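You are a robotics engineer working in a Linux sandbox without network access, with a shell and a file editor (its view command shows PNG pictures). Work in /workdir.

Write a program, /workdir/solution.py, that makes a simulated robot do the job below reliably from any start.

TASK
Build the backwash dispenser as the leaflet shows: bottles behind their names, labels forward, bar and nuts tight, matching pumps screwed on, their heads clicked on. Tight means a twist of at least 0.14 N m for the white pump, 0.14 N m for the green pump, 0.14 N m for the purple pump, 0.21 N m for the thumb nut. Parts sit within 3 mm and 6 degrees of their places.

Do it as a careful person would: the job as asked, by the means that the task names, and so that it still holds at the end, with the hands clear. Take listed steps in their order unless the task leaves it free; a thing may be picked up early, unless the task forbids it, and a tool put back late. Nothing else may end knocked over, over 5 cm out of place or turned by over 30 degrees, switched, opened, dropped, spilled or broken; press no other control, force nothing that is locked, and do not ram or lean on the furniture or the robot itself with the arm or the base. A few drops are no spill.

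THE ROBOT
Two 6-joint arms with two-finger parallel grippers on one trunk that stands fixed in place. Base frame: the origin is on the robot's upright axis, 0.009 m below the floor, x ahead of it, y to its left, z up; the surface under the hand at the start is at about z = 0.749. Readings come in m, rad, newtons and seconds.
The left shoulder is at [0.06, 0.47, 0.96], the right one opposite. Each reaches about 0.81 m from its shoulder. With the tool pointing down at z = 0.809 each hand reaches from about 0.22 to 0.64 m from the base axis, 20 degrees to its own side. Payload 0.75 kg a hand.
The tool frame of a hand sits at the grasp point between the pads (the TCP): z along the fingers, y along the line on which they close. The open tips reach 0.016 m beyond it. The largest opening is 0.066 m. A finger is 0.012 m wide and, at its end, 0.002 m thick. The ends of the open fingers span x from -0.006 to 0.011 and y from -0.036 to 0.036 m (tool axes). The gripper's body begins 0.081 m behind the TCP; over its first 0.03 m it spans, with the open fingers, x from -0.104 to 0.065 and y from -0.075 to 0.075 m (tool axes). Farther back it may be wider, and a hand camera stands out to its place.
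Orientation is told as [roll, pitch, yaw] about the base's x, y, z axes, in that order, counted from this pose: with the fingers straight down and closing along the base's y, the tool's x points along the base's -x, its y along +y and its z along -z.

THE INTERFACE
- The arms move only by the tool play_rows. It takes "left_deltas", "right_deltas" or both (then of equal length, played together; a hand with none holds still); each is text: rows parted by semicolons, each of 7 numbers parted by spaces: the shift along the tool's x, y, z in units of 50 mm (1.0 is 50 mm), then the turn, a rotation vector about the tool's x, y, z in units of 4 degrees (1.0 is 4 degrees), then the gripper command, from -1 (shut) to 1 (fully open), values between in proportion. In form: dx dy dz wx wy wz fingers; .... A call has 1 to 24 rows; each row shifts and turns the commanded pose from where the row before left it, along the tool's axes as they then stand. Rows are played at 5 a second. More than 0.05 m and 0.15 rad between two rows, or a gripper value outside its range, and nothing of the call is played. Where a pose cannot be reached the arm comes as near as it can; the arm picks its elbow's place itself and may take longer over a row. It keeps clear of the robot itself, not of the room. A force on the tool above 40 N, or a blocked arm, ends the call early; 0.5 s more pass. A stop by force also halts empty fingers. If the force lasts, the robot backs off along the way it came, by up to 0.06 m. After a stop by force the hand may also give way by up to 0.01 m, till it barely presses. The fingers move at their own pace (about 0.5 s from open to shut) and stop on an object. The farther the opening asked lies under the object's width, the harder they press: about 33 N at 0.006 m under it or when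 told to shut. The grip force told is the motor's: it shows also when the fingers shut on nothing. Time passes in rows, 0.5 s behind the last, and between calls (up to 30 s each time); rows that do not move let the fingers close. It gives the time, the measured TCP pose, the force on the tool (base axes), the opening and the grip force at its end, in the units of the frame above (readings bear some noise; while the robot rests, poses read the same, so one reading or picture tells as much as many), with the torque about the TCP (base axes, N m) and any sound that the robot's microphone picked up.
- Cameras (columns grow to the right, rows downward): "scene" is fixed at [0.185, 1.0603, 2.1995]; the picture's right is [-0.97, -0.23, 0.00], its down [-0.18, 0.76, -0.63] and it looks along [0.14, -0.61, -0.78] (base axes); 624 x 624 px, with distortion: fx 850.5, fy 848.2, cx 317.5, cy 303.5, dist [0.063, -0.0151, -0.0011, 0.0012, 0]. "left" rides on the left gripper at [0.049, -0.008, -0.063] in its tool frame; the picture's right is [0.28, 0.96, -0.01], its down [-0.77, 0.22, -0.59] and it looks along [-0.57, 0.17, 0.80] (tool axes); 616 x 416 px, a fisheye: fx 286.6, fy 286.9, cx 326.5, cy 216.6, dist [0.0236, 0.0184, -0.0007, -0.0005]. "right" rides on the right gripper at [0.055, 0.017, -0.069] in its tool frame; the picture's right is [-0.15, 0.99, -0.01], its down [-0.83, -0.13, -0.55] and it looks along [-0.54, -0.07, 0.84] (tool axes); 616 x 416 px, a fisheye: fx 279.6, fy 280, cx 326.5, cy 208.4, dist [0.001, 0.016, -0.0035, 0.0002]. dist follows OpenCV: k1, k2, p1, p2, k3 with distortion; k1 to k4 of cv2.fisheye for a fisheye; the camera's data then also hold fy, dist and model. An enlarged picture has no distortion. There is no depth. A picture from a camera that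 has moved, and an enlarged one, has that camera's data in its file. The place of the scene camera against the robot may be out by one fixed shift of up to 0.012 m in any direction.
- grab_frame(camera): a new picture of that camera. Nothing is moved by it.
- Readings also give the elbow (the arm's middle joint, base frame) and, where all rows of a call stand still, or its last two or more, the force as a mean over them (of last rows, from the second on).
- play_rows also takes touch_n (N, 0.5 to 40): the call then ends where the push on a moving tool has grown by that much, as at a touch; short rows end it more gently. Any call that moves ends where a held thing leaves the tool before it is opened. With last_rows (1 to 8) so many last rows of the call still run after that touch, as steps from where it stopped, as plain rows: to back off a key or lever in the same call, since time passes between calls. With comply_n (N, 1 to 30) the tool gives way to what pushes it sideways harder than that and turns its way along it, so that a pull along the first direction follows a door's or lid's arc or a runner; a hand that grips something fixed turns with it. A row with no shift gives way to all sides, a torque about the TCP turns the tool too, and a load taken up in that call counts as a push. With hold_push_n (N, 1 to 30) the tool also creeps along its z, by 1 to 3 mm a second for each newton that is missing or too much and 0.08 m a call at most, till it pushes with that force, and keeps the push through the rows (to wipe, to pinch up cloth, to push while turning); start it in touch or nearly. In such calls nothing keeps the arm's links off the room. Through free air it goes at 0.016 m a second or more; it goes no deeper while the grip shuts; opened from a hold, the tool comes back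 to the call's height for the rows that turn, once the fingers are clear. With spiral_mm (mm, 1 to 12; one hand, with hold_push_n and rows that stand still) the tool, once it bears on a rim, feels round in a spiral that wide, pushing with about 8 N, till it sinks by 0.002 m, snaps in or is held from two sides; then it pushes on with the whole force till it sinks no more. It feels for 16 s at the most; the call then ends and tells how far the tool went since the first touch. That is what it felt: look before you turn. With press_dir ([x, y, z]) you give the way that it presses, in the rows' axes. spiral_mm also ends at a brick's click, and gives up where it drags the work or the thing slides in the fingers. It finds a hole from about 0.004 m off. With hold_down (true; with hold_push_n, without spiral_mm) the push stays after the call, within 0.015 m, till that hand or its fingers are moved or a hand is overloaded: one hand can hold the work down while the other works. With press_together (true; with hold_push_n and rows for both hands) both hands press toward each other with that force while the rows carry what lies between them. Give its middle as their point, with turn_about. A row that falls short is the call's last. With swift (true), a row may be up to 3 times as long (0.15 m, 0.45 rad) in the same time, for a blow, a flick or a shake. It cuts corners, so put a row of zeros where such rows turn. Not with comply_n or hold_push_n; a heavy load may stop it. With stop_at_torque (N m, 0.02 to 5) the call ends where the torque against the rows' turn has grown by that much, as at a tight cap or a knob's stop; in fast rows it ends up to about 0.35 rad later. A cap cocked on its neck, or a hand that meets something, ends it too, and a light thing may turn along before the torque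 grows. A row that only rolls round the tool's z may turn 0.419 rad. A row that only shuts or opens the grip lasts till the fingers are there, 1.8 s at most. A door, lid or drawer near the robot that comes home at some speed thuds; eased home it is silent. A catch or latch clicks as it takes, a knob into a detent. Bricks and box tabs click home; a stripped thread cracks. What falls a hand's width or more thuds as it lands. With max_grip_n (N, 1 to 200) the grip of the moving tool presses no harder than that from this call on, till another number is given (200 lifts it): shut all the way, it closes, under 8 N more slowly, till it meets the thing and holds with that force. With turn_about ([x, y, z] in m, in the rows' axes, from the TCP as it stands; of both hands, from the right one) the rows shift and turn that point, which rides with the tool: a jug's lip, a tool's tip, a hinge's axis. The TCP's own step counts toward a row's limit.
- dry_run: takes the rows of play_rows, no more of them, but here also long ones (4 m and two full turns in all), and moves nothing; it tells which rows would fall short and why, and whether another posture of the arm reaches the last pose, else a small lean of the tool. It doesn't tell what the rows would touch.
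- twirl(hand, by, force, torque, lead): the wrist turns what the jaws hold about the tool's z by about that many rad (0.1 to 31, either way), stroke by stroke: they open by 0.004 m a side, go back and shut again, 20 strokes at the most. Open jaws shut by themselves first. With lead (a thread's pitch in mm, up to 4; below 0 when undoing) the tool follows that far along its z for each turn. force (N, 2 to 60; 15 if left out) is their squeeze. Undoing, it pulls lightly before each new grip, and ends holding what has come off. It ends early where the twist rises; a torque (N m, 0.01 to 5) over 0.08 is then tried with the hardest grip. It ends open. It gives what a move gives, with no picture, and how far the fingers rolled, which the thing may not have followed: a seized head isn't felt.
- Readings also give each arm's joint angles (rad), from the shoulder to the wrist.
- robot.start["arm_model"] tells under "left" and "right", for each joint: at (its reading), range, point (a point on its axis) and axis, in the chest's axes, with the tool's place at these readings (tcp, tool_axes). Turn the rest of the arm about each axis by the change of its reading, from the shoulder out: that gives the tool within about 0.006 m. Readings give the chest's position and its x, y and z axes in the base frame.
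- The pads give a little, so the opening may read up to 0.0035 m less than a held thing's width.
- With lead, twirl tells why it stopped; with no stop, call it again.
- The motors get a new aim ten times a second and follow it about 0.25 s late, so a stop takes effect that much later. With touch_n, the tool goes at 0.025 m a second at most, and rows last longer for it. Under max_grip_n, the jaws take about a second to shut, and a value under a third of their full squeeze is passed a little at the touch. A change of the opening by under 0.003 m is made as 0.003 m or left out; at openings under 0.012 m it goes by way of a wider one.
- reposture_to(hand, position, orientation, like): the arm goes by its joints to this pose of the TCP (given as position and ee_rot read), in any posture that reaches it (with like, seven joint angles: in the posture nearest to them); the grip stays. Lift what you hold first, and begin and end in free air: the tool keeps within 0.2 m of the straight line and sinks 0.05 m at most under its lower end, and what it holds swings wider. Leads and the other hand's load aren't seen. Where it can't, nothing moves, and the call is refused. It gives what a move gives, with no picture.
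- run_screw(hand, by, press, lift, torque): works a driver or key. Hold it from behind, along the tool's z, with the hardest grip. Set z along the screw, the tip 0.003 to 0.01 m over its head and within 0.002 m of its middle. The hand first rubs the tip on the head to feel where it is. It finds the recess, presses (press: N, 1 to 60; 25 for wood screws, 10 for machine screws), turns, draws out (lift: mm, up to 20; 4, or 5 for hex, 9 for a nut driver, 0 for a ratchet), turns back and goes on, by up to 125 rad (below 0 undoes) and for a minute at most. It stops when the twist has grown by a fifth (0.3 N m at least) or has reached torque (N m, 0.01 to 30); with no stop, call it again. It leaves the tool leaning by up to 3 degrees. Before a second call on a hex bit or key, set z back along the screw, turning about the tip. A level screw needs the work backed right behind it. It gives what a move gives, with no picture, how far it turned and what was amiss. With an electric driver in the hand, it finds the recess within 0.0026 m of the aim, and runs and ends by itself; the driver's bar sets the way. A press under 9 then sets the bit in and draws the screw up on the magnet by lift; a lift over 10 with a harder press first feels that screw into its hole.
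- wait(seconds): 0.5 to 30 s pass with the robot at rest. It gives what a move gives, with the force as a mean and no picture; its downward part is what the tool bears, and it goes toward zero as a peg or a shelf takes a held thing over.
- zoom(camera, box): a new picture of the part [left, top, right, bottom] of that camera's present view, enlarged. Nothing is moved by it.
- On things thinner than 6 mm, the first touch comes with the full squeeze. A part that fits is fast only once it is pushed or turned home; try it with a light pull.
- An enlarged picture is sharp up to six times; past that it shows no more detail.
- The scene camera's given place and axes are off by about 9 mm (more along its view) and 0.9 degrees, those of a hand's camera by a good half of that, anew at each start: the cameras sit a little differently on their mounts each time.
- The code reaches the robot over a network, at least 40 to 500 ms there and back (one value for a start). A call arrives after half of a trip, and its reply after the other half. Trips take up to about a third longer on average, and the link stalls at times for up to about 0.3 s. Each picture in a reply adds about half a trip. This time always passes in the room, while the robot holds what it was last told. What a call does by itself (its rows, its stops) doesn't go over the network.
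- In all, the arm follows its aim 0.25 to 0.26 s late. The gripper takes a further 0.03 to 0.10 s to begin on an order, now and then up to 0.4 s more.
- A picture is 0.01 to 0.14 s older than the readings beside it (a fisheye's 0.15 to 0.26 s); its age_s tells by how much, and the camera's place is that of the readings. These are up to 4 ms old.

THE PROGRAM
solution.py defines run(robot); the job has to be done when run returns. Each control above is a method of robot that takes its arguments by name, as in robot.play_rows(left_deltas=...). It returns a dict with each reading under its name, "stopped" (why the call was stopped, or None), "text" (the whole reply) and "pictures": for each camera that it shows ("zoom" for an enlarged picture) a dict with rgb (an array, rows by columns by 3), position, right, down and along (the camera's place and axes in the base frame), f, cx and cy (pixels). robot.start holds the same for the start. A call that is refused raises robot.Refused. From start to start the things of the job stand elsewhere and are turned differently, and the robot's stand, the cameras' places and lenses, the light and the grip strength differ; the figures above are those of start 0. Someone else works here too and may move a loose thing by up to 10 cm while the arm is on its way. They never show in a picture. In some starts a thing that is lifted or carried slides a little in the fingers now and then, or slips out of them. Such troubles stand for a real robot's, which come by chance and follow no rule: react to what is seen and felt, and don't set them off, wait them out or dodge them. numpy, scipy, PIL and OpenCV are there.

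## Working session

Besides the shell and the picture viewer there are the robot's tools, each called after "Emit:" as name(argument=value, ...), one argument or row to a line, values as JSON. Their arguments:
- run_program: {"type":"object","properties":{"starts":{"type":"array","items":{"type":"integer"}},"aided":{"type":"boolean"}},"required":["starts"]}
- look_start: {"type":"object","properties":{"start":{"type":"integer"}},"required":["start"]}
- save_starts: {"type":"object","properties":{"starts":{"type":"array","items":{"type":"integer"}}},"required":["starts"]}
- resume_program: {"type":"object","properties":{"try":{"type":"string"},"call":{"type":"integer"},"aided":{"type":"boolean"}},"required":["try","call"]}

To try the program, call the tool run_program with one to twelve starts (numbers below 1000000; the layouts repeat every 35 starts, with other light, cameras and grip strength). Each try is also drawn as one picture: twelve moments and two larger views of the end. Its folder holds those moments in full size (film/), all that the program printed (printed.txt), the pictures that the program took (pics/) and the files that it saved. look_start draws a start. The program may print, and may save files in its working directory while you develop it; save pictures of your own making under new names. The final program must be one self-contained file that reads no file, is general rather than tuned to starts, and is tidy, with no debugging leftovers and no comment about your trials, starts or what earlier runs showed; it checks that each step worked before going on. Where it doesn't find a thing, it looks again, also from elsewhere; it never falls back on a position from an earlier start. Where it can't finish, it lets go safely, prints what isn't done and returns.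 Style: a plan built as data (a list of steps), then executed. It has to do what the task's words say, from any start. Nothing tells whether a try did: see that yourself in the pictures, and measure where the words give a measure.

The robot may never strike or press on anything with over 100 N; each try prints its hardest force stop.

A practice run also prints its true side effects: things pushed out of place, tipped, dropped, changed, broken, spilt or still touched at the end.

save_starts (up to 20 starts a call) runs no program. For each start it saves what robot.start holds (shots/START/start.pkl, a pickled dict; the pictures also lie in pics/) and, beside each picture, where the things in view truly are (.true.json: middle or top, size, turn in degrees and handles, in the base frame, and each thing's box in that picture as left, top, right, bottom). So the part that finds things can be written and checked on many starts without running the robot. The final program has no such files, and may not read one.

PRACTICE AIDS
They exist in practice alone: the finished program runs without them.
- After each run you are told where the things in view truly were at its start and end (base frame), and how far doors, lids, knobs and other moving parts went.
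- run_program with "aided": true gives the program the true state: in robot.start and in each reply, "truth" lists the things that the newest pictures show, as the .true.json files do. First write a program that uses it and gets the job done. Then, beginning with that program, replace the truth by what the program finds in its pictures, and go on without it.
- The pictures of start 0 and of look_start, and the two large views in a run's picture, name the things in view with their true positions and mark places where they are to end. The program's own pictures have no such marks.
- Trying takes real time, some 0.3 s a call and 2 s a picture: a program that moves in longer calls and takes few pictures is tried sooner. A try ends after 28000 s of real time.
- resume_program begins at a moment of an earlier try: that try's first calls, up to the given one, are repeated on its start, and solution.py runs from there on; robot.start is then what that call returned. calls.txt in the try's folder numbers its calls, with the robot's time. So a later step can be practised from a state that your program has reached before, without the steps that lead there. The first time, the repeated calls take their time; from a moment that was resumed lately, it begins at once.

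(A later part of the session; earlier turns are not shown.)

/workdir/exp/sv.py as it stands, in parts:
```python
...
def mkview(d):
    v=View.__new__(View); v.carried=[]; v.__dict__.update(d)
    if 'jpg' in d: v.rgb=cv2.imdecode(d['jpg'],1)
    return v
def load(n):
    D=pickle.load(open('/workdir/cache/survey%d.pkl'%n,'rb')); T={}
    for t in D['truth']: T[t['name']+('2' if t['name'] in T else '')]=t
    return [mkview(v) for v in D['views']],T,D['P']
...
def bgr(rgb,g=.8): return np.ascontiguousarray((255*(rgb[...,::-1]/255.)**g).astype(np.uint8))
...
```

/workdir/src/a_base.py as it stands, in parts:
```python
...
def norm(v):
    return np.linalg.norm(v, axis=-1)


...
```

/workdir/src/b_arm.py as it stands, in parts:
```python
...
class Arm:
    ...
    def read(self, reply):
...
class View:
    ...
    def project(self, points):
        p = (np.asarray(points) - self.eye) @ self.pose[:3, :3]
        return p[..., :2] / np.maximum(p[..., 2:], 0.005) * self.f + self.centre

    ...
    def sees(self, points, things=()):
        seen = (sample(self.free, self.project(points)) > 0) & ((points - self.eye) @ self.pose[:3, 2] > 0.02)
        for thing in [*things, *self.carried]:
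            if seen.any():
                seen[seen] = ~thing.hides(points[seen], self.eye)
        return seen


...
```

```bash
cd /workdir && cat src/i_moves.py src/j_job.py
```

```text
# ---------------------------------------------------------------- taking and putting

def upright(pose):
    return frame(pose[:3, 3], rot_z(yaw_of(pose)))


def reach_down(arm, goal, mouth=0.012, play=0.0012):
    """From above, bring the open fingers down round a thing. Gives how far short of goal they stay."""
    tips = np.array([PAD, 0, TIP])
    arm.step(shifted(goal, UP * 0.022))
    return arm.lower(tips, apply(goal, tips), mouth, play)


def let_go(arm, opening):
    """Open the fingers and rise clear."""
    if arm.held:
        arm.held.pose, arm.held = arm.pose @ arm.hold, None
    arm.set_opening(opening)
    arm.glide(shifted(arm.pose, UP * (HOVER + 0.005)))


def opening_for(thing):
    return GRIPS[thing.kind].opening * thing.size / 1000


def grasp(arm, thing):
    if abs(arm.set_opening(0) - GRIPS[thing.kind].width * thing.size / 1000) > 0.004:
        let_go(arm, opening_for(thing))
        raise Setback(f"the fingers missed the {thing}", thing)


def pick(rig, thing, leg):
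    arm = leg.arm
    arm.set_opening(opening_for(thing))
    rig.approach(arm, shifted(thing.pose @ leg.grip, UP * HOVER))
    if not rig.spot(arm, thing, leeway(0.003, 0.001, 0.03)):
        raise Setback(f"the {thing} is not where it was", thing)
    goal, foot = thing.pose @ leg.grip, thing.place[2]
    if foot < rig.bench.height + 0.005:
        goal = shifted(goal, UP * max(foot - apply(goal, FINGER[:2])[:, 2].min(), 0))
    if reach_down(arm, goal) > 0.004:
        let_go(arm, opening_for(thing))
        raise Setback(f"the fingers don't get round the {thing}", thing)
    grasp(arm, thing)
    arm.held, arm.hold, arm.taken_from, thing.mounted = thing, inverse(arm.pose) @ thing.pose, thing.pose, False
    arm.hold[1, 3] = 0
    arm.glide(shifted(arm.pose, UP * lift_of(thing)))
    rig.check_hold(arm)


def set_down(rig, arm, goal):
    """Stand the held thing at goal."""
    thing = arm.held
    thing.pose = arm.pose @ arm.hold
    if thing.is_over_seat:
        arm.glide(shifted(arm.pose, UP * lift_of(thing)))
    thing.pose = goal
    rig.travel(arm, arm.drawn_in(shifted(goal @ inverse(arm.hold), UP * (lift_of(thing) + 0.005))))
    rig.see_hold(arm)
    arm.glide(shifted(goal @ inverse(arm.hold), UP * 0.022))
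    if arm.lower(arm.hold[:3, 3], goal[:3, 3] - 0.001 * UP, 0.0, 0.003) > 0.009 and goal is not arm.taken_from:
        arm.glide(shifted(arm.pose, UP * HOVER))
        raise Setback(f"something is in the way of the {thing}", rig.bench.base)
    let_go(arm, opening_for(thing))
    thing.pose = upright(shifted(thing.pose, UP * (goal[2, 3] - thing.place[2])))
    if not rig.spot(arm, thing, leeway(0.003, 0.001, 0.04)):
        raise Setback(f"the {thing} didn't stay where it was put", thing)


def hover_over_seat(rig, arm, turn):
    """Bring the held thing over its seat, measuring the host from two places and the thing in the fingers."""
    thing, host, bench = arm.held, arm.held.host, rig.bench

    def over(height):
        return shifted(thing.seat @ turn @ inverse(arm.hold), UP * height)

    rig.travel(arm, rig.lookout(arm, over(seat_rise(thing) + 0.015), host))
    first = arm.camera.look_at(host, 0.009)
    if not bench.refit(host, [first], leeway(0.002, 0.001, 0.005)):
        raise Setback(f"the {host} is not where it was", bench.base)
    rig.check_hold(arm)
    arm.glide(over(seat_rise(thing)))
    arm.glide(over(descent_of(thing).mouth + 0.028))
    second = arm.camera.look_at(host, 0.007)
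    bench.refit(host, [first, second], leeway(0.001, 0.0015, 0.005, 0.004 * (host.kind == "bottle")))
    bench.refit(host, [second], leeway(0.0005, 0.0003, 0.002))
    rig.check_hold(arm)


def seat_offset(thing):
    """The twist from the thing's seat to the thing, turns that make no difference left out."""
    period = 2 * np.pi / len(alike_turns(thing))
    yaw = yaw_of(thing.pose) - yaw_of(thing.seat)
    return gap(thing.seat @ frame(axes=rot_z(yaw - wrap(yaw, period) * (period > 1))), thing.pose)


TRIES = [(0, 0), (0, 0), (-1.3, 0), (1.3, 0), (0, 1.3), (0, -1.3), (-2.5, 0), (2.5, 0)]  # mm, tool's x and y


def insert(rig, arm, turn):
    """Lower the held thing into its seat. Where it is held up at the mouth, measure anew and try again."""
    thing, host, (_, mouth, caught, loose) = arm.held, arm.held.host, descent_of(arm.held)
    aim = loose - 0.001
    hover_over_seat(rig, arm, turn)
    for offset in TRIES:
        seat = shifted(thing.seat @ turn, upright(arm.pose)[:3, :2] @ offset / 1000)
        arm.step(shifted(seat @ inverse(arm.hold), UP * (mouth + 0.017)))
        height = aim + arm.lower(arm.hold[:3, 3], seat[:3, 3] + UP * aim, mouth - aim, 0.0005)
        if height < caught:
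            return let_go(arm, opening_for(thing))
        arm.glide(shifted(arm.pose, UP * 0.028))
        if abs(height - mouth) < 0.003:  # the touch tells the mouth's height better than the pictures did
            rig.bench.move(host, shifted(host.pose, UP * (height - mouth)))
        rig.spot(arm, host, leeway(0.0012, 0.0001, 0.003))
        rig.check_hold(arm)
    raise Setback(f"the {thing} won't go in", rig.bench.base)


def is_seated(rig, arm, thing, height):
    """Look whether the thing sits squarely in its seat, at most that high over it."""
    if thing.host.kind != "stud":
        rig.spot(arm, thing.host, leeway(0.001, 0.0005, 0.003))
    if not rig.spot(arm, thing, leeway(0.0012, 0.003, 0.03, 0.02)):
        return False
    off = seat_offset(thing)
    return norm(off[:2]) < 0.0045 and off[2] < height and norm(off[3:5]) < (0.2 if thing.kind == "head" else 0.06)


def check_caught(rig, arm, thing):
    if not is_seated(rig, arm, thing, descent_of(thing).loose + 0.004):
        raise Setback(f"the {thing} doesn't sit right", thing)
    thing.mounted = True


def carry_in(rig, thing):
    """Take the thing to its seat, by way of a place on the table where one grip doesn't serve."""
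    for _ in range(4):
        if thing.mounted:
            return
        leg = direct_leg(rig, thing, thing.seat)
        detour = staging_leg(rig, thing, thing.seat) if leg.cost > 2 and thing.kind != "pump" else None
        if detour and detour.cost + 1.5 < leg.cost:
            pick(rig, thing, detour)
            set_down(rig, detour.arm, detour.goal)
        elif np.isfinite(leg.cost):
            turn = inverse(thing.seat) @ leg.goal
            pick(rig, thing, leg)
            insert(rig, leg.arm, turn)
            check_caught(rig, leg.arm, thing)
    raise Failed(f"no grip takes the {thing} to its seat")


# ---------------------------------------------------------------- screwing, pressing, towing

STROKE = 4.75  # rad
WRIST_FRICTION = 0.06  # N m


def plumb_grip(arm, point, roll):
    """The tool upright with its tips round point, the wrist rolled that far from its middle."""
    return tool_pose(point + UP * TIP, arm.outward(point) - roll)


def roll(arm, angle, pace=0.3, **options):
    count = int(abs(angle) / pace) + 1
    return arm.play([frame(axes=rot_z(angle / count))] * count, **options)


def twist_up(arm, torque):
    """Turn on in small steps until the wrist feels the torque or the fingers slip. Gives the most that it felt."""
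    felt, most = [0.0], 0.0
    while most < torque and felt[-1] > most - 0.1 and len(felt) < 13 and roll(arm, 0.03):
        felt.append(arm.reply[arm.hand + "_wrist_torque"][2] - WRIST_FRICTION)
        most = max(most, np.mean(felt[-2:]))
    return most


def is_home(rig, arm, thing, slack):
    """Look from two sides, by rolling the upright hand, whether the thing is right down in its seat."""
    views = [arm.camera.look_at(thing, 0.02)]
    roll(arm, 1.6 * np.sign(SIDE[arm.hand] * arm.q[5]), 0.41)
    views.append(arm.camera.look_at(thing, 0.02))
    rig.bench.refit(thing.host, views, leeway(0.0015, 0.0005, 0.003))
    thing.pose = shifted(thing.pose, -0.7 * seat_offset(thing)[:3])
    return rig.bench.refit(thing, views, leeway(0.002, 0.0025, 0.03, 0.02)) and seat_offset(thing)[2] < slack


def screw_down(rig, thing, torque):
    """Turn the thing clockwise, stroke by stroke, until it is down and takes the torque."""
    arm, opening = rig.nearest_arm(thing.place), opening_for(thing)
    arm.set_opening(opening)
    rig.approach(arm, plumb_grip(arm, thing.place + UP * HOVER, -2.75))
    check_caught(rig, arm, thing)
    tips, low = np.array([0, 0, TIP]), np.append(thing.place[:2], thing.seat[2, 3] + 0.0035)
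    arm.step(plumb_grip(arm, low + UP * 0.025, -2.75))
    arm.lower(tips, low + UP * 0.002, 0.012, 0.001)
    for _ in range(16):
        grasp(arm, thing)
        thing.engaged = True
        tight = not roll(arm, STROKE, 0.2, stop_at_torque=0.12) and twist_up(arm, torque + 0.05) >= torque
        if tight:
            break
        arm.set_opening(opening)
        roll(arm, -wrap(yaw_of(plumb_grip(arm, low, -2.75)) - yaw_of(arm.pose) - 3) - 3, 0.41)
        for _ in range(4):
            off = low - apply(arm.pose, tips)
            if norm(off * [1, 1, 0.35]) > 0.0008:
                arm.nudge(tips, 0.8 * off)
    let_go(arm, opening)
    rig.spot_base(arm)
    if not (tight and is_home(rig, arm, thing, 0.003)):
        raise Setback(f"the {thing} isn't screwed down", thing)


def across_spout(arm, head, height):
    """The tool upright with its tips that high over the head's foot, a finger on either side of the spout."""
    return plumb_grip(arm, head.place + UP * height, wrap(arm.outward(head.place) - yaw_of(head.pose) - np.pi / 2, np.pi))


def press_home(rig, head):
    """Press on the head with the finger tips until it has snapped down."""
    arm, tips = rig.nearest_arm(head.place), np.array([PAD, 0, TIP])
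    rig.approach(arm, across_spout(arm, head, HOVER + 0.01))
    check_caught(rig, arm, head)
    top = head.at(0, 0, 21)[:3, 3]
    arm.set_opening(0.013)
    arm.lower(tips, top, 0.0, 0.0008)
    for _ in range(25):
        if not arm.nudge(tips, np.append(0.6 * (top - apply(arm.pose, tips))[:2], -0.004)) or arm.force[2] > 30:
            break
    arm.glide(across_spout(arm, head, 0.055))
    arm.glide(across_spout(arm, head, 0.04))
    arm.set_opening(opening_for(head))
    if not is_home(rig, arm, head, 0.0018):
        raise Setback(f"the {head} isn't clicked on")
    head.engaged = True


def aim_spout(rig, head):
    """Turn the head on its stem until its spout points forward."""
    arm = rig.nearest_arm(head.place)
    for _ in range(4):
        if abs(seat_offset(head)[5]) < 0.04:
            return
        rig.approach(arm, across_spout(arm, head, HOVER + 0.01))
        check_caught(rig, arm, head)
        if abs(seat_offset(head)[5]) < 0.06:
            return
        reach_down(arm, across_spout(arm, head, 0.009), play=0.0005)
        grasp(arm, head)
        goal = yaw_of(arm.pose) - seat_offset(head)[5]
        for _ in range(8):
            if abs(left := wrap(yaw_of(arm.pose) - goal)) > 0.01:
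                roll(arm, left)
        let_go(arm, opening_for(head))
        head.pose = frame(head.place, head.seat[:3, :3])
        check_caught(rig, arm, head)
    raise Setback(f"the {head} won't point forward")


def tow(rig, pull):
    """Draw the base along by one of its posts."""
    bench, base = rig.bench, rig.bench.base
    posts = base.outer([[-POST / 1000, 0, 0.09], [POST / 1000, 0, 0.09]])
    shift = np.append(pull.goal - pull.start, 0)
    grips = ATTITUDES @ frame([-PAD, 0, 0.012])
    way = np.array([frame(posts[pull.end] + offset) for offset in
                    (0.07 * UP, *np.linspace(0, shift, 5), shift + 0.07 * UP)])[:, None, None] @ grips
    room = clearance(way, hand_balls(0.04), bench.but(base, *bench.riders(base)), bench.height).min(0)
    outward = np.array([heading(yaw) for yaw in YAWS]) @ unit(shift)
    costs = np.array([arm.strain(way[1:-1]).max(0) for arm in rig.arms]) + LEANS[:, None] ** 2 \
        + 100 * np.maximum(0.02 - room, 0) + 20 * np.maximum(outward - 0.1, 0) + 12 * outward ** 2 + 20 * np.maximum(LEANS - 0.7, 0)[:, None]
    if not np.isfinite(costs.min()):
        raise Setback("no grip serves to draw the base")
    hand, lean, yaw = np.unravel_index(costs.argmin(), costs.shape)
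    arm, post = rig.arms[hand], base.inner(posts[pull.end])
    arm.set_opening(0.04)
    rig.travel(arm, arm.drawn_in(way[0, lean, yaw]))
    if not rig.spot(arm, base, leeway(0.003, 0.001, 0.01)):
        raise Setback("the base is not where it was", base)
    grip = frame(base.outer(post)) @ grips[lean, yaw]
    arm.glide(shifted(grip, UP * 0.03))
    reach_down(arm, grip)
    if arm.set_opening(0) < 0.008:
        raise Setback("the fingers missed the post", base)
    start = arm.pose
    for _ in range(int(norm(shift) / 0.015) + 8):
        left = gap(arm.pose, shifted(start, shift))
        if arm.width < 0.004 or norm(left[:2]) < 0.003:
            break
        stride = np.clip((28 - norm(arm.force[:2])) / 1000, 0, min(0.02, norm(left[:2])))
        lift = np.clip((arm.force[2] + 8) / 2000, -0.003, 0.008 + left[2])  # the base jams if it is pressed down
        arm.slide(np.append(stride * unit(left[:2]), lift), pace=0.006)
    moved = gap(start, arm.pose)[None, :2]
    bench.move(base, base_between(base, towed(posts[None, :, :2], np.array([pull.end]), moved)[0, -1]).pose)
    arm.set_opening(0.04)
    arm.glide(arm.drawn_in(shifted(arm.pose, UP * 0.085)))
    if not rig.spot_base(arm):
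        raise Setback("the base didn't follow the pull", base)


# ---------------------------------------------------------------- the steps

def find_parts(rig):
    points, views = calibrate(rig.arms, rig.scene)
    rig.bench.find_leaflet(points)
    overhead = rig.survey()
    rig.level(views + rig.views)
    rig.bench.find_edges(overhead)
    rig.views = views + rig.views


def read_label(rig, bottle):
    """Find the bottle's labelled side, going round to look at sides that haven't shown yet."""
    others = rig.bench.but(bottle)
    for side in range(5):
        if face_label_forward(bottle, rig.views, others):
            return
        if side < 4 and np.isnan(lettering(bottle, rig.views, others)[side]):
            rig.views += filter(None, [rig.face_view(*bottle_side(bottle, side))])
    raise Setback(f"the label of the {bottle} doesn't show", bottle)


def read_labels(rig):
    for bottle in rig.bench.all("bottle"):
        if not bottle.mounted and not bottle.is_over_seat:
            read_label(rig, bottle)


def bring_base(rig):
    for _ in range(8):
        pulls, in_the_way, ghosts = plan_pulls(rig, rig.chance)
        for thing in sorted(in_the_way, key=lambda thing: rig.nearest_arm(thing.place).distance(thing.place)):
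            leg = staging_leg(rig, thing, ghosts[-1].at(0, 0, 12 if thing.kind == "bottle" else 110), ghosts)
            if not leg.arm:
                raise Failed(f"there is no room for the {thing}")
            pick(rig, thing, leg)
            set_down(rig, leg.arm, leg.goal)
        if not pulls:
            return
        tow(rig, pulls[0])
    raise Failed("the base won't come within reach")


def read_names(rig):
    """Find the side of the base that bears the names, and with them each bottle's pocket."""
    bench, base = rig.bench, rig.bench.base
    for side in sorted((-1, 1), key=lambda side: side * base.pose[0, 1]):
        view = rig.face_view(name_plates(base, side).reshape(-1, 3), side * base.pose[:3, 1])
        colours = view and colours_of_names(base, side, [view], bench.things)
        if colours:
            break
    else:
        raise Setback("the names don't show", base)
    if side > 0:
        base.pose = base.pose @ frame(axes=rot_z(np.pi))
        for stud in bench.all("stud"):
            stud.along = -stud.along
    for slot, colour in zip((side, 0, -side), colours):
        bench.one("bottle", colour).along = slot * PITCH


def stand_bottle(rig, colour):
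    carry_in(rig, rig.bench.one("bottle", colour))


def lay_bar(rig):
    carry_in(rig, rig.bench.one("bar"))


def fit_nut(rig, number):
    nut = rig.bench.all("nut")[number]
    carry_in(rig, nut)
    screw_down(rig, nut, 0.21)


def fit_pump(rig, colour):
    pump = rig.bench.one("pump", colour)
    carry_in(rig, pump)
    screw_down(rig, pump, 0.14)


def fit_head(rig, colour):
    head = rig.bench.one("head", colour)
    head.host.pose = frame(head.host.place, rig.bench.base.pose[:3, :3])
    carry_in(rig, head)
    press_home(rig, head)
    aim_spout(rig, head)


def find_at_seat(rig, thing):
    """Look whether a lost thing sits in or on its seat."""
    arm, descent = rig.nearest_arm(thing.place), descent_of(thing)
    top = thing.seat[:3, 3] + UP * (descent.mouth + GRIPS[thing.kind].height * thing.size / 1000)
    arm.set_opening(FULL_OPENING)
    rig.travel(arm, arm.drawn_in(plumb_grip(arm, top + UP * 0.045, 0)))
    views, found = [arm.camera.look_at(Thing(thing.kind, thing.seat, thing.size), 0.03)], []
    for height in np.arange(0, descent.mouth + 0.005, 0.005):
        trial = Thing(thing.kind, frame(thing.seat[:3, 3] + UP * height, upright(thing.pose)[:3, :3]), thing.size)
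        found.append((fit(trial, views, leeway(0.003, 0.002, 0.05, 0.05), rig.bench.things), trial))
    support, trial = max(found, key=lambda entry: entry[0])
    if support > 1.2 * BORNE_OUT:
        rig.bench.enter(thing, trial)
        thing.mounted = is_seated(rig, arm, thing, descent.loose + 0.003)


def recover(rig):
    """Empty the hands, and find what is lost."""
    bench = rig.bench
    for arm in rig.arms:
        if arm.held:
            set_down(rig, arm, arm.taken_from)
        elif arm.fingers == -1:
            let_go(arm, max(arm.width + 0.014, 0.03))
    lost = list(bench.missing)
    for thing in lost:
        if thing.pose is not None and thing.is_over_seat:
            find_at_seat(rig, thing)
    if bench.missing and bench.base.pose is not None:
        rig.survey()
        read_labels(rig)


Step = namedtuple("Step", "text action arguments", defaults=[()])
PLAN = [
    Step("find the parts", find_parts),
    Step("find the bottles' labels", read_labels),
    Step("bring the base within reach", bring_base),
    Step("read the names on the base", read_names),
    *(Step(f"stand the {colour} bottle behind its name", stand_bottle, (colour,)) for colour in GREENNESS),
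    Step("lay the locking bar on", lay_bar),
    *(Step(f"screw thumb nut {number + 1} tight", fit_nut, (number,)) for number in range(2)),
    *(Step(f"screw the {colour} pump tight", fit_pump, (colour,)) for colour in GREENNESS),
    *(Step(f"click the {colour} head on", fit_head, (colour,)) for colour in GREENNESS),
]


def carry_out(rig, step):
    """Do the step. After a setback, put things in order and try again."""
    for _ in range(6):
        try:
            recover(rig)
            return step.action(rig, *step.arguments)
        except Setback as setback:
            print(f"While trying to {step.text}: {setback}.")
            rig.bench.lose(*setback.lost)
    raise Failed("too many tries went wrong")


def withdraw(rig, arm):
    """Put down what the hand holds, and take it out of the way."""
    if arm.held:
        with contextlib.suppress(Failed):
            set_down(rig, arm, arm.taken_from)
    with contextlib.suppress(Failed):
        if arm.fingers == -1:
            let_go(arm, max(arm.width + 0.014, 0.03))
        rig.park(arm)


def run(robot):
    rig = Rig(robot)
    for number, step in enumerate(PLAN):
        try:
            carry_out(rig, step)
        except (Failed, robot.Refused) as trouble:
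            print(f"Stopped: {trouble}. Not done: " + "; ".join(step.text for step in PLAN[number:]))
            break
    for arm in sorted(rig.arms, key=lambda arm: arm.fingers):
        withdraw(rig, arm)
```

```bash
cd /workdir && cat dev/log.py dev/drop.py exp/t1.py exp/t2.py exp/ck.py exp/sv.py sumlog.py lg
```

```text
# ======================= dev only
import pickle,os,re,time,glob,traceback
np.set_printoptions(precision=1,suppress=True,linewidth=220)
LOG=open('log.txt','w',buffering=1); G=dict(n=0,t=0,pic=0,rig=None,truth={},im=0,trace=None)
def log(*a): print('%d/%.0f'%(G['n'],G['t']),*a,file=LOG)
def start_no(): return int(re.search(r'start(\d+)',os.getcwd()).group(1))
def txt(r): return ' | '.join(l for l in r['text'].split('\n') if l and not re.match(r'(left|right)[_ ]|chest|t:|stops so far',l))
LAST={}; TRAIL=[]
def watch():
    TRAIL.append((G['n'],G['truth']))
    for t in G['truth']:
        n=t['name']; c=np.array(t['centre'])
        if n=='thumb nut':
            L=LAST.setdefault(n,[])
            if not any(norm(c-x)<.005 for x in L):
                if len(L)>=2 and G.get('busy')!='nut': log('   MOVED nut',c*1e3,t['tilt'])
                L.append(c)
            continue
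        b=G.get('busy','?').split()
        if n in LAST and norm(c-LAST[n][0])>.005 and not(b[0] in n and n.endswith(b[-1])): log('   MOVED',n,(c-LAST[n][0])*1e3,'yaw',t['yaw']-LAST[n][1],'tilt',t['tilt'],'since',LAST[n][2])
        LAST[n]=c,t['yaw'],G['n']
class Spy:
    def __init__(s,r): s.r=r; s.start=r.start
    def __getattr__(s,k):
        f=getattr(s.r,k)
        if k=='Refused': return f
        def g(**kw):
            G['n']+=1; r=f(**kw); G['t']=r.get('t',G['t'])
            if k in('play_rows','wait') and txt(r): log('   !!',txt(r)[:230])
            if 'truth' in r: T=r['truth']; G['truth']=T['things'] if isinstance(T,dict) else T
            if 'truth' in r and k=='zoom': watch()
            return r
        return g
def tr(thing):
    c=[t for t in G['truth'] if (thing.colour or '') in t['name'] and t['name'].endswith(thing.kind)]
    if not c or thing.pose is None: return ''
    t=min(c,key=lambda t:norm(np.array(t['centre'])-thing.place)); return 'T%s y%d t%d'%(np.int_(np.array(t['centre'])*1e3),t['yaw'],t['tilt'])
def ps(P): return '%s y%.1f t%.1f'%(P[:3,3]*1e3,np.degrees(yaw_of(P)),np.degrees(tilt_of(P)))
def overlay(v,thing,others,size=420):
    im=np.ascontiguousarray((255*(v.rgb[...,::-1]/255.)**.8).astype(np.uint8)); k=size/im.shape[0]; im=cv2.resize(im,None,fx=k,fy=k,interpolation=cv2.INTER_AREA)
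    for x in (outline(thing,v,others)[0]+.5)*k-.5: cv2.circle(im,tuple((x*16).astype(int)),18,(0,0,255),-1,cv2.LINE_AA,4)
    return im
_fit=fit
def fit(thing,views,spread,others=()):
    s=_fit(thing,views,spread,others); G['fit']=(s,thing,others); return s
def patch(o,name):
    old=getattr(o,name) if o else globals()[name]
    def deco(f):
        w=lambda *a,**k:f(old,*a,**k)
        setattr(o,name,w) if o else globals().__setitem__(name,w)
    return deco
@patch(Bench,'refit')
def _(old,self,thing,views,spread,*a,**k):
    P=thing.pose; ok=old(self,thing,views,spread,*a,**k); s,t,others=G['fit']; G['im']+=1
    log('  fit#%d'%G['im'],thing,'%.2f'%s,'' if ok else 'NO',gap(P,t.pose)*1e3,ps(t.pose),tr(thing))
    try: cv2.imwrite('f%03d.jpg'%G['im'],np.hstack([overlay(v,t,others) for v in views[:3]]))
    except Exception as e: log('overlay',e)
    return ok
@patch(Arm,'nudge')
def _(old,self,key,shift,*a,**k):
    r=old(self,key,shift,*a,**k)
    if G['trace'] is not None: e=(apply(self.pose,key)-G['target'])*1e3; G['trace'].append('%.1f/%.1f'%(norm(e[:2]),e[2]))
    return r
@patch(Arm,'lower')
def _(old,self,key,target,mouth,*a,**k):
    e=(apply(self.pose,key)-target)*1e3; G['trace']=['%.1f/%.1f'%(norm(e[:2]),e[2])]; G['target']=target
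    try: return old(self,key,target,mouth,*a,**k)
    finally: log('  lower m%.1f'%(mouth*1e3),*G['trace'],'F',self.force); G['trace']=None
@patch(Rig,'route')
def _(old,self,arm,goal):
    r=old(self,arm,goal)
    if G.get('routes'): log('  route',arm.hand,*[np.int_(arm.pose_at(q)[:3,3]*1e3) for q in r])
    return r
@patch(Rig,'survey')
def _(old,self,*parts):
    log(' look_for',*map(str,parts)); P={t:t.pose for t in self.bench.parts}
    try: return old(self,*parts)
    finally:
        for t in self.bench.parts:
            if t.pose is not None and t.kind!='stud' and (P[t] is None or np.abs(P[t]-t.pose)[:3,3].max()>.003): log('   found',t,ps(t.pose),'s%.3f'%t.size)
@patch(None,'pick')
def _(old,rig,thing,leg):
    G['busy']='?'; T=thing.pose@leg.grip; log(' pick',thing,leg.arm.hand,'lean %.1f cost %.1f'%(np.pi-tilt_of(T),leg.cost),'r %.2f->%.2f'%(leg.arm.distance(thing.place),leg.arm.distance(leg.goal[:3,3])),'to',ps(leg.goal)); return old(rig,thing,leg)
@patch(None,'grasp')
def _(old,arm,thing):
    G['busy']=str(thing)
    try: return old(arm,thing)
    finally: log('  grasp w%.1f g%.0f'%(arm.width*1e3,arm.reply[arm.hand+'_grasp_force']),arm.pose[:3,3]*1e3,tr(thing))
@patch(None,'is_seated')
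def _(old,rig,arm,thing,*a):
    r=old(rig,arm,thing,*a); log('  seated',thing,r,seat_offset(thing)*1e3); return r
@patch(None,'roll')
def _(old,arm,angle,*a,**k):
    q=arm.q[5]; r=old(arm,angle,*a,**k); m=arm.reply[arm.hand+'_wrist_torque'][2]
    if angle>1: log('  roll %.2f M%.2f'%(abs(arm.q[5]-q),m),arm.pose[:3,3]*1e3)
    G.setdefault('felt',[]).append(m); return r
@patch(None,'twist_up')
def _(old,*a):
    G['felt']=[]; r=old(*a); log('  twist',*G['felt']); return r
@patch(None,'tow')
def _(old,rig,pull): G['busy']='base'; log(' tow',pull.end,pull.start*1e3,pull.goal*1e3); return old(rig,pull)
@patch(None,'colours_of_names')
def _(old,base,side,views,things):
    r=old(base,side,views,things); log('  names',side,[greenness(p,views,things) for p in name_plates(base,side)],r)
    im=views[-1].rgb[...,::-1].copy()
    for x in views[-1].project(name_plates(base,side).reshape(-1,3)): cv2.circle(im,tuple(x.astype(int)),1,(0,0,255),-1)
    cv2.imwrite('names%d.jpg'%side,im); return r
RAW=[]
@patch(Arm,'lead_after')
def _(old,self,asked,moved): RAW.append((G['n'],self.hand=='left',*self.q,*asked,*moved,*self.force)); return old(self,asked,moved)
@patch(Arm,'slide')
def _(old,self,shift,pace=.003,**k):
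    P=self.pose; r=old(self,shift,pace,**k)
    if pace>.005 and self.fingers<-.9 and not self.held: log('   pull',shift*1e3,gap(P,self.pose)[:3]*1e3,'F',self.force,'w%.1f'%(self.width*1e3))
    return r
@patch(None,'is_home')
def _(old,rig,arm,thing,*a):
    r=old(rig,arm,thing,*a); log('  home',thing,r,seat_offset(thing)*1e3); return r
@patch(None,'recover')
def _(old,rig):
    try: return old(rig)
    except Exception as e: log('EXC in recover',type(e).__name__,e); raise
def checkpoint(rig,k):
    B=rig.bench
    D=dict(k=k,n=G['n'],arms=[(a.errors,a.told_mount,a.lead,a.fingers) for a in rig.arms],scene=rig.scene.errors,B=(B.height,B.size,B.edges),
      fix={n:(t.pose,t.size,t.shape.__dict__) for n,t in B.fixtures.items()},parts=[{**t.__dict__,'shape':None,'host':t.host and B.parts.index(t.host)} for t in B.parts])
    pickle.dump(D,open('/workdir/cache/ck/%d_%.1f.pkl'%(start_no(),G['t']),'wb'))
@patch(Rig,'__init__')
def _(old,rig,robot):
    old(rig,robot); G['rig']=rig; D=G.get('ck')
    if D:
        B=rig.bench
        for a,x in zip(rig.arms,D['arms']): a.errors,a.told_mount,a.lead,a.fingers=x
        rig.scene.errors=D['scene']; B.height,B.size,B.edges=D['B']; B.missing=[]
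        for n,(P,s,d) in D['fix'].items(): sh=Shape(); sh.__dict__.update(d); B.fixtures[n]=Thing(n,P,s,sh)
        for t,d in zip(B.parts,D['parts']): t.__dict__.update({**d,'shape':t.shape,'host':None if d['host'] is None else B.parts[d['host']]})
def judge(robot):
    T=robot.grab_frame(camera='scene').get('truth')
    if not T: return
    T=G['truth']; b=[t for t in T if t['name']=='dispenser base'][0]; s=b['size'][0]/.31; B=frame(b['centre'][:2]+[b['foot_top_z'][0]],rot_z(np.radians(b['yaw'])))
    for t in sorted(T,key=lambda t:t['name'].split()[-1]):
        k=t['name'].split()[-1]; top={'bottle':130,'bar':109,'nut':122.7,'pump':151.2,'head':163.7}.get(k)
        if top: p=apply(inverse(B),t['centre'][:2]+[t['foot_top_z'][1]])*1e3/s; log('J',t['name'],p-[0,0,top],'%d'%wrap(t['yaw']-b['yaw'],360),t['tilt'])
_run=run
def run(robot):
    robot=Spy(robot); k0=0; G['t']=robot.start['t']
    if robot.start['t']>1:
        f=min(glob.glob('/workdir/cache/ck/%d_*.pkl'%start_no()),key=lambda f:abs(float(f.split('_')[-1][:-4])-robot.start['t']))
        G['ck']=pickle.load(open(f,'rb')); k0=G['ck']['k']; G['n']=G['ck']['n']; log('resume',f)
        robot.start={**robot.start,**robot.wait(seconds=.5)}
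        robot.start['pictures']={c:robot.grab_frame(camera=c)['pictures'][c] for c in HANDS+('scene',)}
    def wrapped(k,st):
        def f(rig,*a):
            if k<k0 or k>=G.get('stop',99): return
            if k and not any(x.held for x in rig.arms) and not rig.bench.missing: checkpoint(rig,k)
            log('STEP',k,st.text,'cpu%.0f'%time.process_time())
            try: return st.action(rig,*a)
            except Exception as e: log('EXC',type(e).__name__,e); raise
        return st._replace(action=f)
    PLAN[:]=[wrapped(k,st) for k,st in enumerate(PLAN)]
    try: _run(robot)
    except Exception: log(traceback.format_exc()); print(traceback.format_exc()[-300:])
    judge(robot); np.save('raw.npy',np.array(RAW)); pickle.dump(TRAIL,open('trail.pkl','wb'))

G['stop']=1
_run2=run
def run(robot):
    _run2(robot); rig=G['rig']; B=rig.bench; rng=np.random.default_rng(start_no()); used=[]
    for t in B.all('head')+B.all('nut')+B.all('pump')[:2]+B.all('bottle')[:2]:
      try:
        c=pick_costs(rig,t); h,l,y=np.unravel_index(c.argmin(),c.shape); a=rig.arms[h]
        if not np.isfinite(c.min()): continue
        pick(rig,t,Leg(a,grips_on(t)[l,y],t.pose,0))
        P=np.c_[rng.uniform(.28,.55,500),rng.uniform(-.5,.5,500),np.full(500,B.height+.006)]; P=P[a.distance(P)<.5]
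        d=np.min([B.in_from_edge(P)]+[o.distance(P) for o in B.but(t)]+[norm(P-u)*.7 for u in used],0); p=P[d.argmax()]; used.append(p)
        hgt=rng.uniform(.03,.13); dirn=heading(a.outward(p)+rng.choice([-1.57,1.57]))
        goal=tool_pose(p-dirn*.07+UP*(hgt+GRIPS[t.kind].height/1000+(.085 if t.kind=='pump' else 0)),a.outward(p)+rng.uniform(-1,1),LEANS[l])
        rig.travel(a,a.drawn_in(goal)); a.held=None
        st=frame(dirn@a.pose[:3,:3]*.02); rows=[a.row(st)]*2; a.fingers=1; rows+=[a.row(st)]*3
        a.read(a.robot.play_rows(**{a.hand+'_deltas':';'.join(rows)})); a.set_opening(.066); t.pose=frame(p); log('DROP',t,p*1e3,'h%.2f'%hgt)
        a.glide(a.drawn_in(shifted(a.pose,UP*.03)))
      except Failed as e: log('EXC',e)
    try:
        B.confirm=lambda v:None; B.missing=[]; rig.survey()
    except Failed: pass
    T=robot.grab_frame(camera='scene')['truth']; T=T['things'] if isinstance(T,dict) else T
    for t in T: log('END',t['name'],t['centre'],t['yaw'],t['tilt'],t['foot_top_z'])
    V=[dict(jpg=cv2.imencode('.png',v.rgb)[1],f=v.f,centre=v.centre,pose=v.pose,tool=v.tool,opening=getattr(v,'opening',0)) for v in rig.views]
    G['t']=9999; checkpoint(rig,1); pickle.dump(dict(views=V,truth=T),open('/workdir/cache/drop%d.pkl'%start_no(),'wb'))
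exec(open('/workdir/exp/sv.py').read())
_s=Bench.search
def s2(self,o,k,w):
    r=list(_s(self,o,k,w)); S.extend(r); return r
Bench.search=s2
for n in LAY[int(sys.argv[1])::2]:
    views,T,P=load(n); views=views[-14:]; S=[]
    B=Bench(); B.find_leaflet(P); t=time.time(); B.find_missing(Overhead(views)); TT=tthings(T)
    true=lambda f:any(t.kind==f.kind and norm(t.place-f.place)<.02 for t in TT.values())
    print(n,[str(m) for m in B.missing],all(true(p) for p in B.parts if p.kind!='stud'),' '.join('%s %.2f'%(k,min(s for s,f in S if f.kind==k and true(f))) for k in KINDS if k!='stud'),'FALSE',['%s %.2f'%(f.kind,s) for s,f in S if not true(f)])
exec(open('/workdir/exp/ck.py').read())
_s=Bench.search
def s2(self,o,k,w):
    r=list(_s(self,o,k,w)); S.extend(r); return r
Bench.search=s2
MID={'bottle':[0,0,.059],'pump':[0,0,-.0254],'head':[0,-.0112,.0105],'nut':[0,0,.007]}
for n in list(range(35,41))[int(sys.argv[1])::2]:
    D=pickle.load(open('/workdir/cache/drop%d.pkl'%n,'rb')); V=[mkview(v) for v in D['views']]; rig=ckrig('%d_9999.0'%n); B=rig.bench; S=[]
    B.missing=B.all('head')+B.all('nut')+B.all('pump')[:2]+B.all('bottle')[:2]; M=list(B.missing); t0=time.time(); B.find_missing(Overhead(V))
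    def true(f): return [t for t in D['truth'] if t['name'].endswith(f.kind) and norm(f.outer(MID[f.kind])-t['centre'])<.018]
    def good(f): return any(abs(t['tilt']-np.degrees(tilt_of(f.pose)))<15 and (f.colour or '') in t['name'] for t in true(f))
    print(n,'%.0fs'%(time.time()-t0),'missing',[str(m) for m in B.missing],'WRONG',[str(p) for p in M if p not in B.missing and not good(p)])
    f=lambda s,t:'%s%d:%.2f'%(t.kind[0],round(np.degrees(tilt_of(t.pose))),s)
    S.sort(key=lambda e:-e[0]); print('  ',' | '.join(' '.join(f(s,t)+'*'*good(t) for s,t in S if t.kind==p.kind and norm(t.place-p.place)<.02) for p in M)); print('   false',*[f(s,t) for s,t in S if not true(t) and min(norm(t.place-p.place) for p in M)>.03][:6])
exec(open('/workdir/exp/sv.py').read())
np.set_printoptions(precision=1,suppress=True,linewidth=200)
class FR: pass
def ckrig(name):
    r=FR(); r.start=pickle.load(open('/workdir/shots/0/start.pkl','rb')); rig=Rig(r); D=pickle.load(open('/workdir/cache/ck/%s.pkl'%name,'rb')); B=rig.bench
    for a,x in zip(rig.arms,D['arms']): a.errors,a.told_mount,a.lead,a.fingers=x
    B.height,B.size,B.edges=D['B']; B.missing=[]
    for n,(P,s,d) in D['fix'].items(): sh=Shape(); sh.__dict__.update(d); B.fixtures[n]=Thing(n,P,s,sh)
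    for t,d in zip(B.parts,D['parts']): t.__dict__.update({**d,'shape':t.shape,'host':None if d['host'] is None else B.parts[d['host']]})
    return rig
import glob
exec(''.join(open(f).read() for f in sorted(glob.glob('/workdir/src/[a-z]_*.py'))))
import pickle,sys,time; sys.path.insert(0,'/workdir')
from mont import mont
np.set_printoptions(precision=2,suppress=True,linewidth=200)
def mkview(d):
    v=View.__new__(View); v.carried=[]; v.__dict__.update(d)
    if 'jpg' in d: v.rgb=cv2.imdecode(d['jpg'],1)
    return v
def load(n):
    D=pickle.load(open('/workdir/cache/survey%d.pkl'%n,'rb')); T={}
    for t in D['truth']: T[t['name']+('2' if t['name'] in T else '')]=t
    return [mkview(v) for v in D['views']],T,D['P']
LAY=sorted(int(f.split('survey')[-1][:-4]) for f in glob.glob('/workdir/cache/survey*.pkl'))
def bgr(rgb,g=.8): return np.ascontiguousarray((255*(rgb[...,::-1]/255.)**g).astype(np.uint8))
def tthings(T):
    s=T['dispenser base']['size'][0]/.310; out={}
    for n,t in T.items():
        k='head' if 'head' in n else None if 'stand' in n or 'rest' in n or 'leaflet' in n else [k for k in KINDS if k in n][0]
        if not k: continue
        P=frame(t['centre'][:2]+[t['foot_top_z'][0]],rot_z(np.radians(t['yaw'])))
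        if k=='head': P=P@frame([0,.0112*s,0])
        if k=='pump': P[2,3]=t['foot_top_z'][1]-.0342*s
        out[n]=Thing(k,P,s)
    return out
def overlay(v,things,crop=None,size=400):
    im=bgr(v.rgb); im[v.free==0]//=2; im[v.free==0,1]+=40
    pts=np.vstack([outline(t,v,[o for o in things if o is not t])[0] for t in things]); o=np.zeros(2); k=size/im.shape[0]
    if crop is not None:
        p=v.project(crop.outer(crop.shape.points)); h=(p.max(0)-p.min(0)).max()*.6; o=(p.max(0)+p.min(0))/2-h; k=size/2/h
    im=cv2.warpAffine(im,np.array([[k,0,-o[0]*k],[0,k,-o[1]*k]]),(size,size),flags=cv2.INTER_CUBIC)
    for x in (pts-o)*k: cv2.circle(im,tuple((x*16).astype(int)),18,(0,0,255),-1,cv2.LINE_AA,4)
    return im
import sys,glob,re,numpy as np
for d in sorted(glob.glob('/workdir/runs/%s_start*'%sys.argv[1]),key=lambda d:int(d.split('start')[-1])):
    L=[re.sub(' +',' ',l.rstrip()) for l in open(d+'/log.txt')]
    J=[l for l in L if ' J ' in l]; bad=[]
    for l in J:
        n=l.split(' J ')[1].split(' [')[0]; v=np.array(l.split('[')[1].split(']')[0].split(),float); y,t=map(float,l.split(']')[1].split()); k=n.split()[-1]
        x=min(abs(abs(v[0])-a) for a in ((138,) if k=='nut' else (0,) if k=='bar' else (0,75)))
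        yy=abs((y+90)%180-90) if k=='bar' else abs(y) if k in('bottle','head') else 0
        if x>2 or abs(v[1]+(11.2 if k=='head' else 0))>2 or abs(v[2])>1.7 or yy>3 or t>3: bad.append('%s %s y%d t%d'%(k,v,y,t))
    steps=[l for l in L if 'STEP' in l]
    print('==',d.split('start')[-1],L[-1].split()[0],steps[-1].split('STEP')[1][:40] if steps else '','J%d'%len(J),'BAD %d %s'%(len(bad),bad[:1] if len(bad)>3 else bad) if bad else 'ok')
    seen={}
    for l in L:
        l=re.sub(r'stops so far[^|]*\|? ?|; the commanded.*|stopped in row \d+ | Setback','',l)
        if re.search(sys.argv[2] if len(sys.argv)>2 else r'EXC|MOVED|Error|!! (?!\(\w+ hand\): the torque|heard: snap).',l): a,b=l.split(' ',1); seen.setdefault(b[:90],[]).append(a.split('/')[0])
    for b,a in list(seen.items())[:9]: print('   ',','.join(a[:5]),b)
#!/bin/bash
# lg run start from to [grep]
awk -F/ -v a=$3 -v b=$4 '$1>=a && $1<=b' /workdir/runs/$1_start$2/log.txt | grep -v 'stops so far[^|]*$' | sed -E 's/ +/ /g; s/\[ /[/g; s/ \]/]/g; s/stops so far[^|]*\| //; s/; the commanded.*//; s/^([0-9]+)\/[0-9]+/\1/' | grep -E "${5:-.}" | cut -c1-${W:-190} | head -${N:-40}
```

```bash
cd /workdir && (python3 exp/t1.py 0 > /tmp/a0 2>&1 & python3 exp/t1.py 1 > /tmp/a1 2>&1; wait; cat /tmp/a0 /tmp/a1 | cut -c1-220)
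```

```text
0 [] True base 0.82 bottle 0.62 bar 0.85 pump 0.60 head 0.70 nut 0.76 FALSE ['bar 0.58', 'bar 0.57', 'nut 0.54', 'nut 0.51', 'nut 0.50', 'nut 0.48']
2 [] True base 0.79 bottle 0.57 bar 0.79 pump 0.59 head 0.69 nut 0.72 FALSE ['bar 0.54', 'bar 0.53', 'head 0.51', 'nut 0.51', 'nut 0.54', 'nut 0.51']
4 [] True base 0.77 bottle 0.63 bar 0.81 pump 0.56 head 0.62 nut 0.71 FALSE ['base 0.43', 'base 0.43', 'bar 0.59', 'bar 0.48', 'head 0.46', 'nut 0.55', 'nut 0.45', 'nut 0.58', 'nut 0.51']
6 [] True base 0.69 bottle 0.58 bar 0.85 pump 0.55 head 0.63 nut 0.69 FALSE ['bar 0.66', 'bar 0.58', 'head 0.45', 'nut 0.55', 'nut 0.51', 'nut 0.52', 'nut 0.42']
9 [] True base 0.69 bottle 0.53 bar 0.75 pump 0.56 head 0.74 nut 0.77 FALSE ['bar 0.47', 'bar 0.57', 'head 0.44', 'head 0.43', 'nut 0.54', 'nut 0.53', 'nut 0.52', 'nut 0.44']
12 [] True base 0.75 bottle 0.58 bar 0.78 pump 0.53 head 0.72 nut 0.71 FALSE ['bar 0.56', 'bar 0.52', 'nut 0.52', 'nut 0.47', 'nut 0.46']
1 [] True base 0.69 bottle 0.55 bar 0.86 pump 0.63 head 0.71 nut 0.71 FALSE ['bar 0.64', 'bar 0.59', 'head 0.45', 'nut 0.54', 'nut 0.51', 'nut 0.50']
3 [] True base 0.78 bottle 0.61 bar 0.88 pump 0.57 head 0.66 nut 0.71 FALSE ['base 0.43', 'base 0.43', 'bottle 0.46', 'bar 0.70', 'bar 0.59', 'head 0.49', 'nut 0.49', 'nut 0.54', 'nut 0.49']
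5 [] True base 0.62 bottle 0.60 bar 0.80 pump 0.58 head 0.74 nut 0.62 FALSE ['bar 0.48', 'bar 0.59', 'head 0.46', 'nut 0.52', 'nut 0.46', 'nut 0.44', 'nut 0.42', 'nut 0.50', 'nut 0.50']
8 [] True base 0.78 bottle 0.61 bar 0.74 pump 0.63 head 0.67 nut 0.74 FALSE ['bar 0.49', 'bar 0.54', 'nut 0.50', 'nut 0.49', 'nut 0.48', 'nut 0.43', 'nut 0.44']
10 [] True base 0.82 bottle 0.65 bar 0.88 pump 0.60 head 0.65 nut 0.73 FALSE ['bar 0.60', 'bar 0.56', 'head 0.42', 'head 0.43', 'nut 0.54', 'nut 0.56', 'nut 0.55', 'nut 0.45']
13 [] True base 0.73 bottle 0.60 bar 0.88 pump 0.55 head 0.62 nut 0.70 FALSE ['bar 0.60', 'bar 0.62', 'head 0.44', 'nut 0.58', 'nut 0.53', 'nut 0.55']
```

```bash
cd /workdir && cat > exp/t3.py <<'E'
exec(open('/workdir/exp/ck.py').read())
rows=[]
for n,name in [(35,'green'),(36,'purple'),(38,'green'),(39,'white'),(37,'nut')]:
    D=pickle.load(open('/workdir/cache/drop%d.pkl'%n,'rb')); V=[mkview(v) for v in D['views']]
    for t in D['truth']:
        if (name=='nut' and 'nut' in t['name']) or (name in t['name'] and 'head' in t['name']):
            print(n,t['name'],t['centre'],t['yaw'],t['tilt'],t['foot_top_z']); c=np.array(t['centre']); ims=[]
            for v in sorted([v for v in V if v.sees(c[None])[0]],key=lambda v:-v.f/norm(v.eye-c))[:6]:
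                p=v.project(c); h=.045*v.f/norm(v.eye-c); k=160/2/h; o=p-h
                ims.append(cv2.warpAffine(bgr(v.rgb),np.array([[k,0,-o[0]*k],[0,k,-o[1]*k]]),(160,160),flags=cv2.INTER_CUBIC))
            rows.append(np.hstack(ims+[ims[0]*0]*(6-len(ims))))
cv2.imwrite('/workdir/v/t3.png',np.vstack(rows))
E
python3 exp/t3.py
```

```text
35 green pump head [0.49, -0.111, 0.757] 32.0 85 [0.739, 0.776]
36 purple pump head [0.366, -0.359, 0.746] -26.0 84 [0.727, 0.766]
38 green pump head [0.527, -0.401, 0.759] -168.0 85 [0.743, 0.774]
39 white pump head [0.382, -0.398, 0.74] 165.0 85 [0.721, 0.759]
37 thumb nut [0.461, -0.219, 0.756] -119.0 0 [0.749, 0.763]
37 thumb nut [0.538, -0.383, 0.756] -75.0 0 [0.749, 0.763]
```

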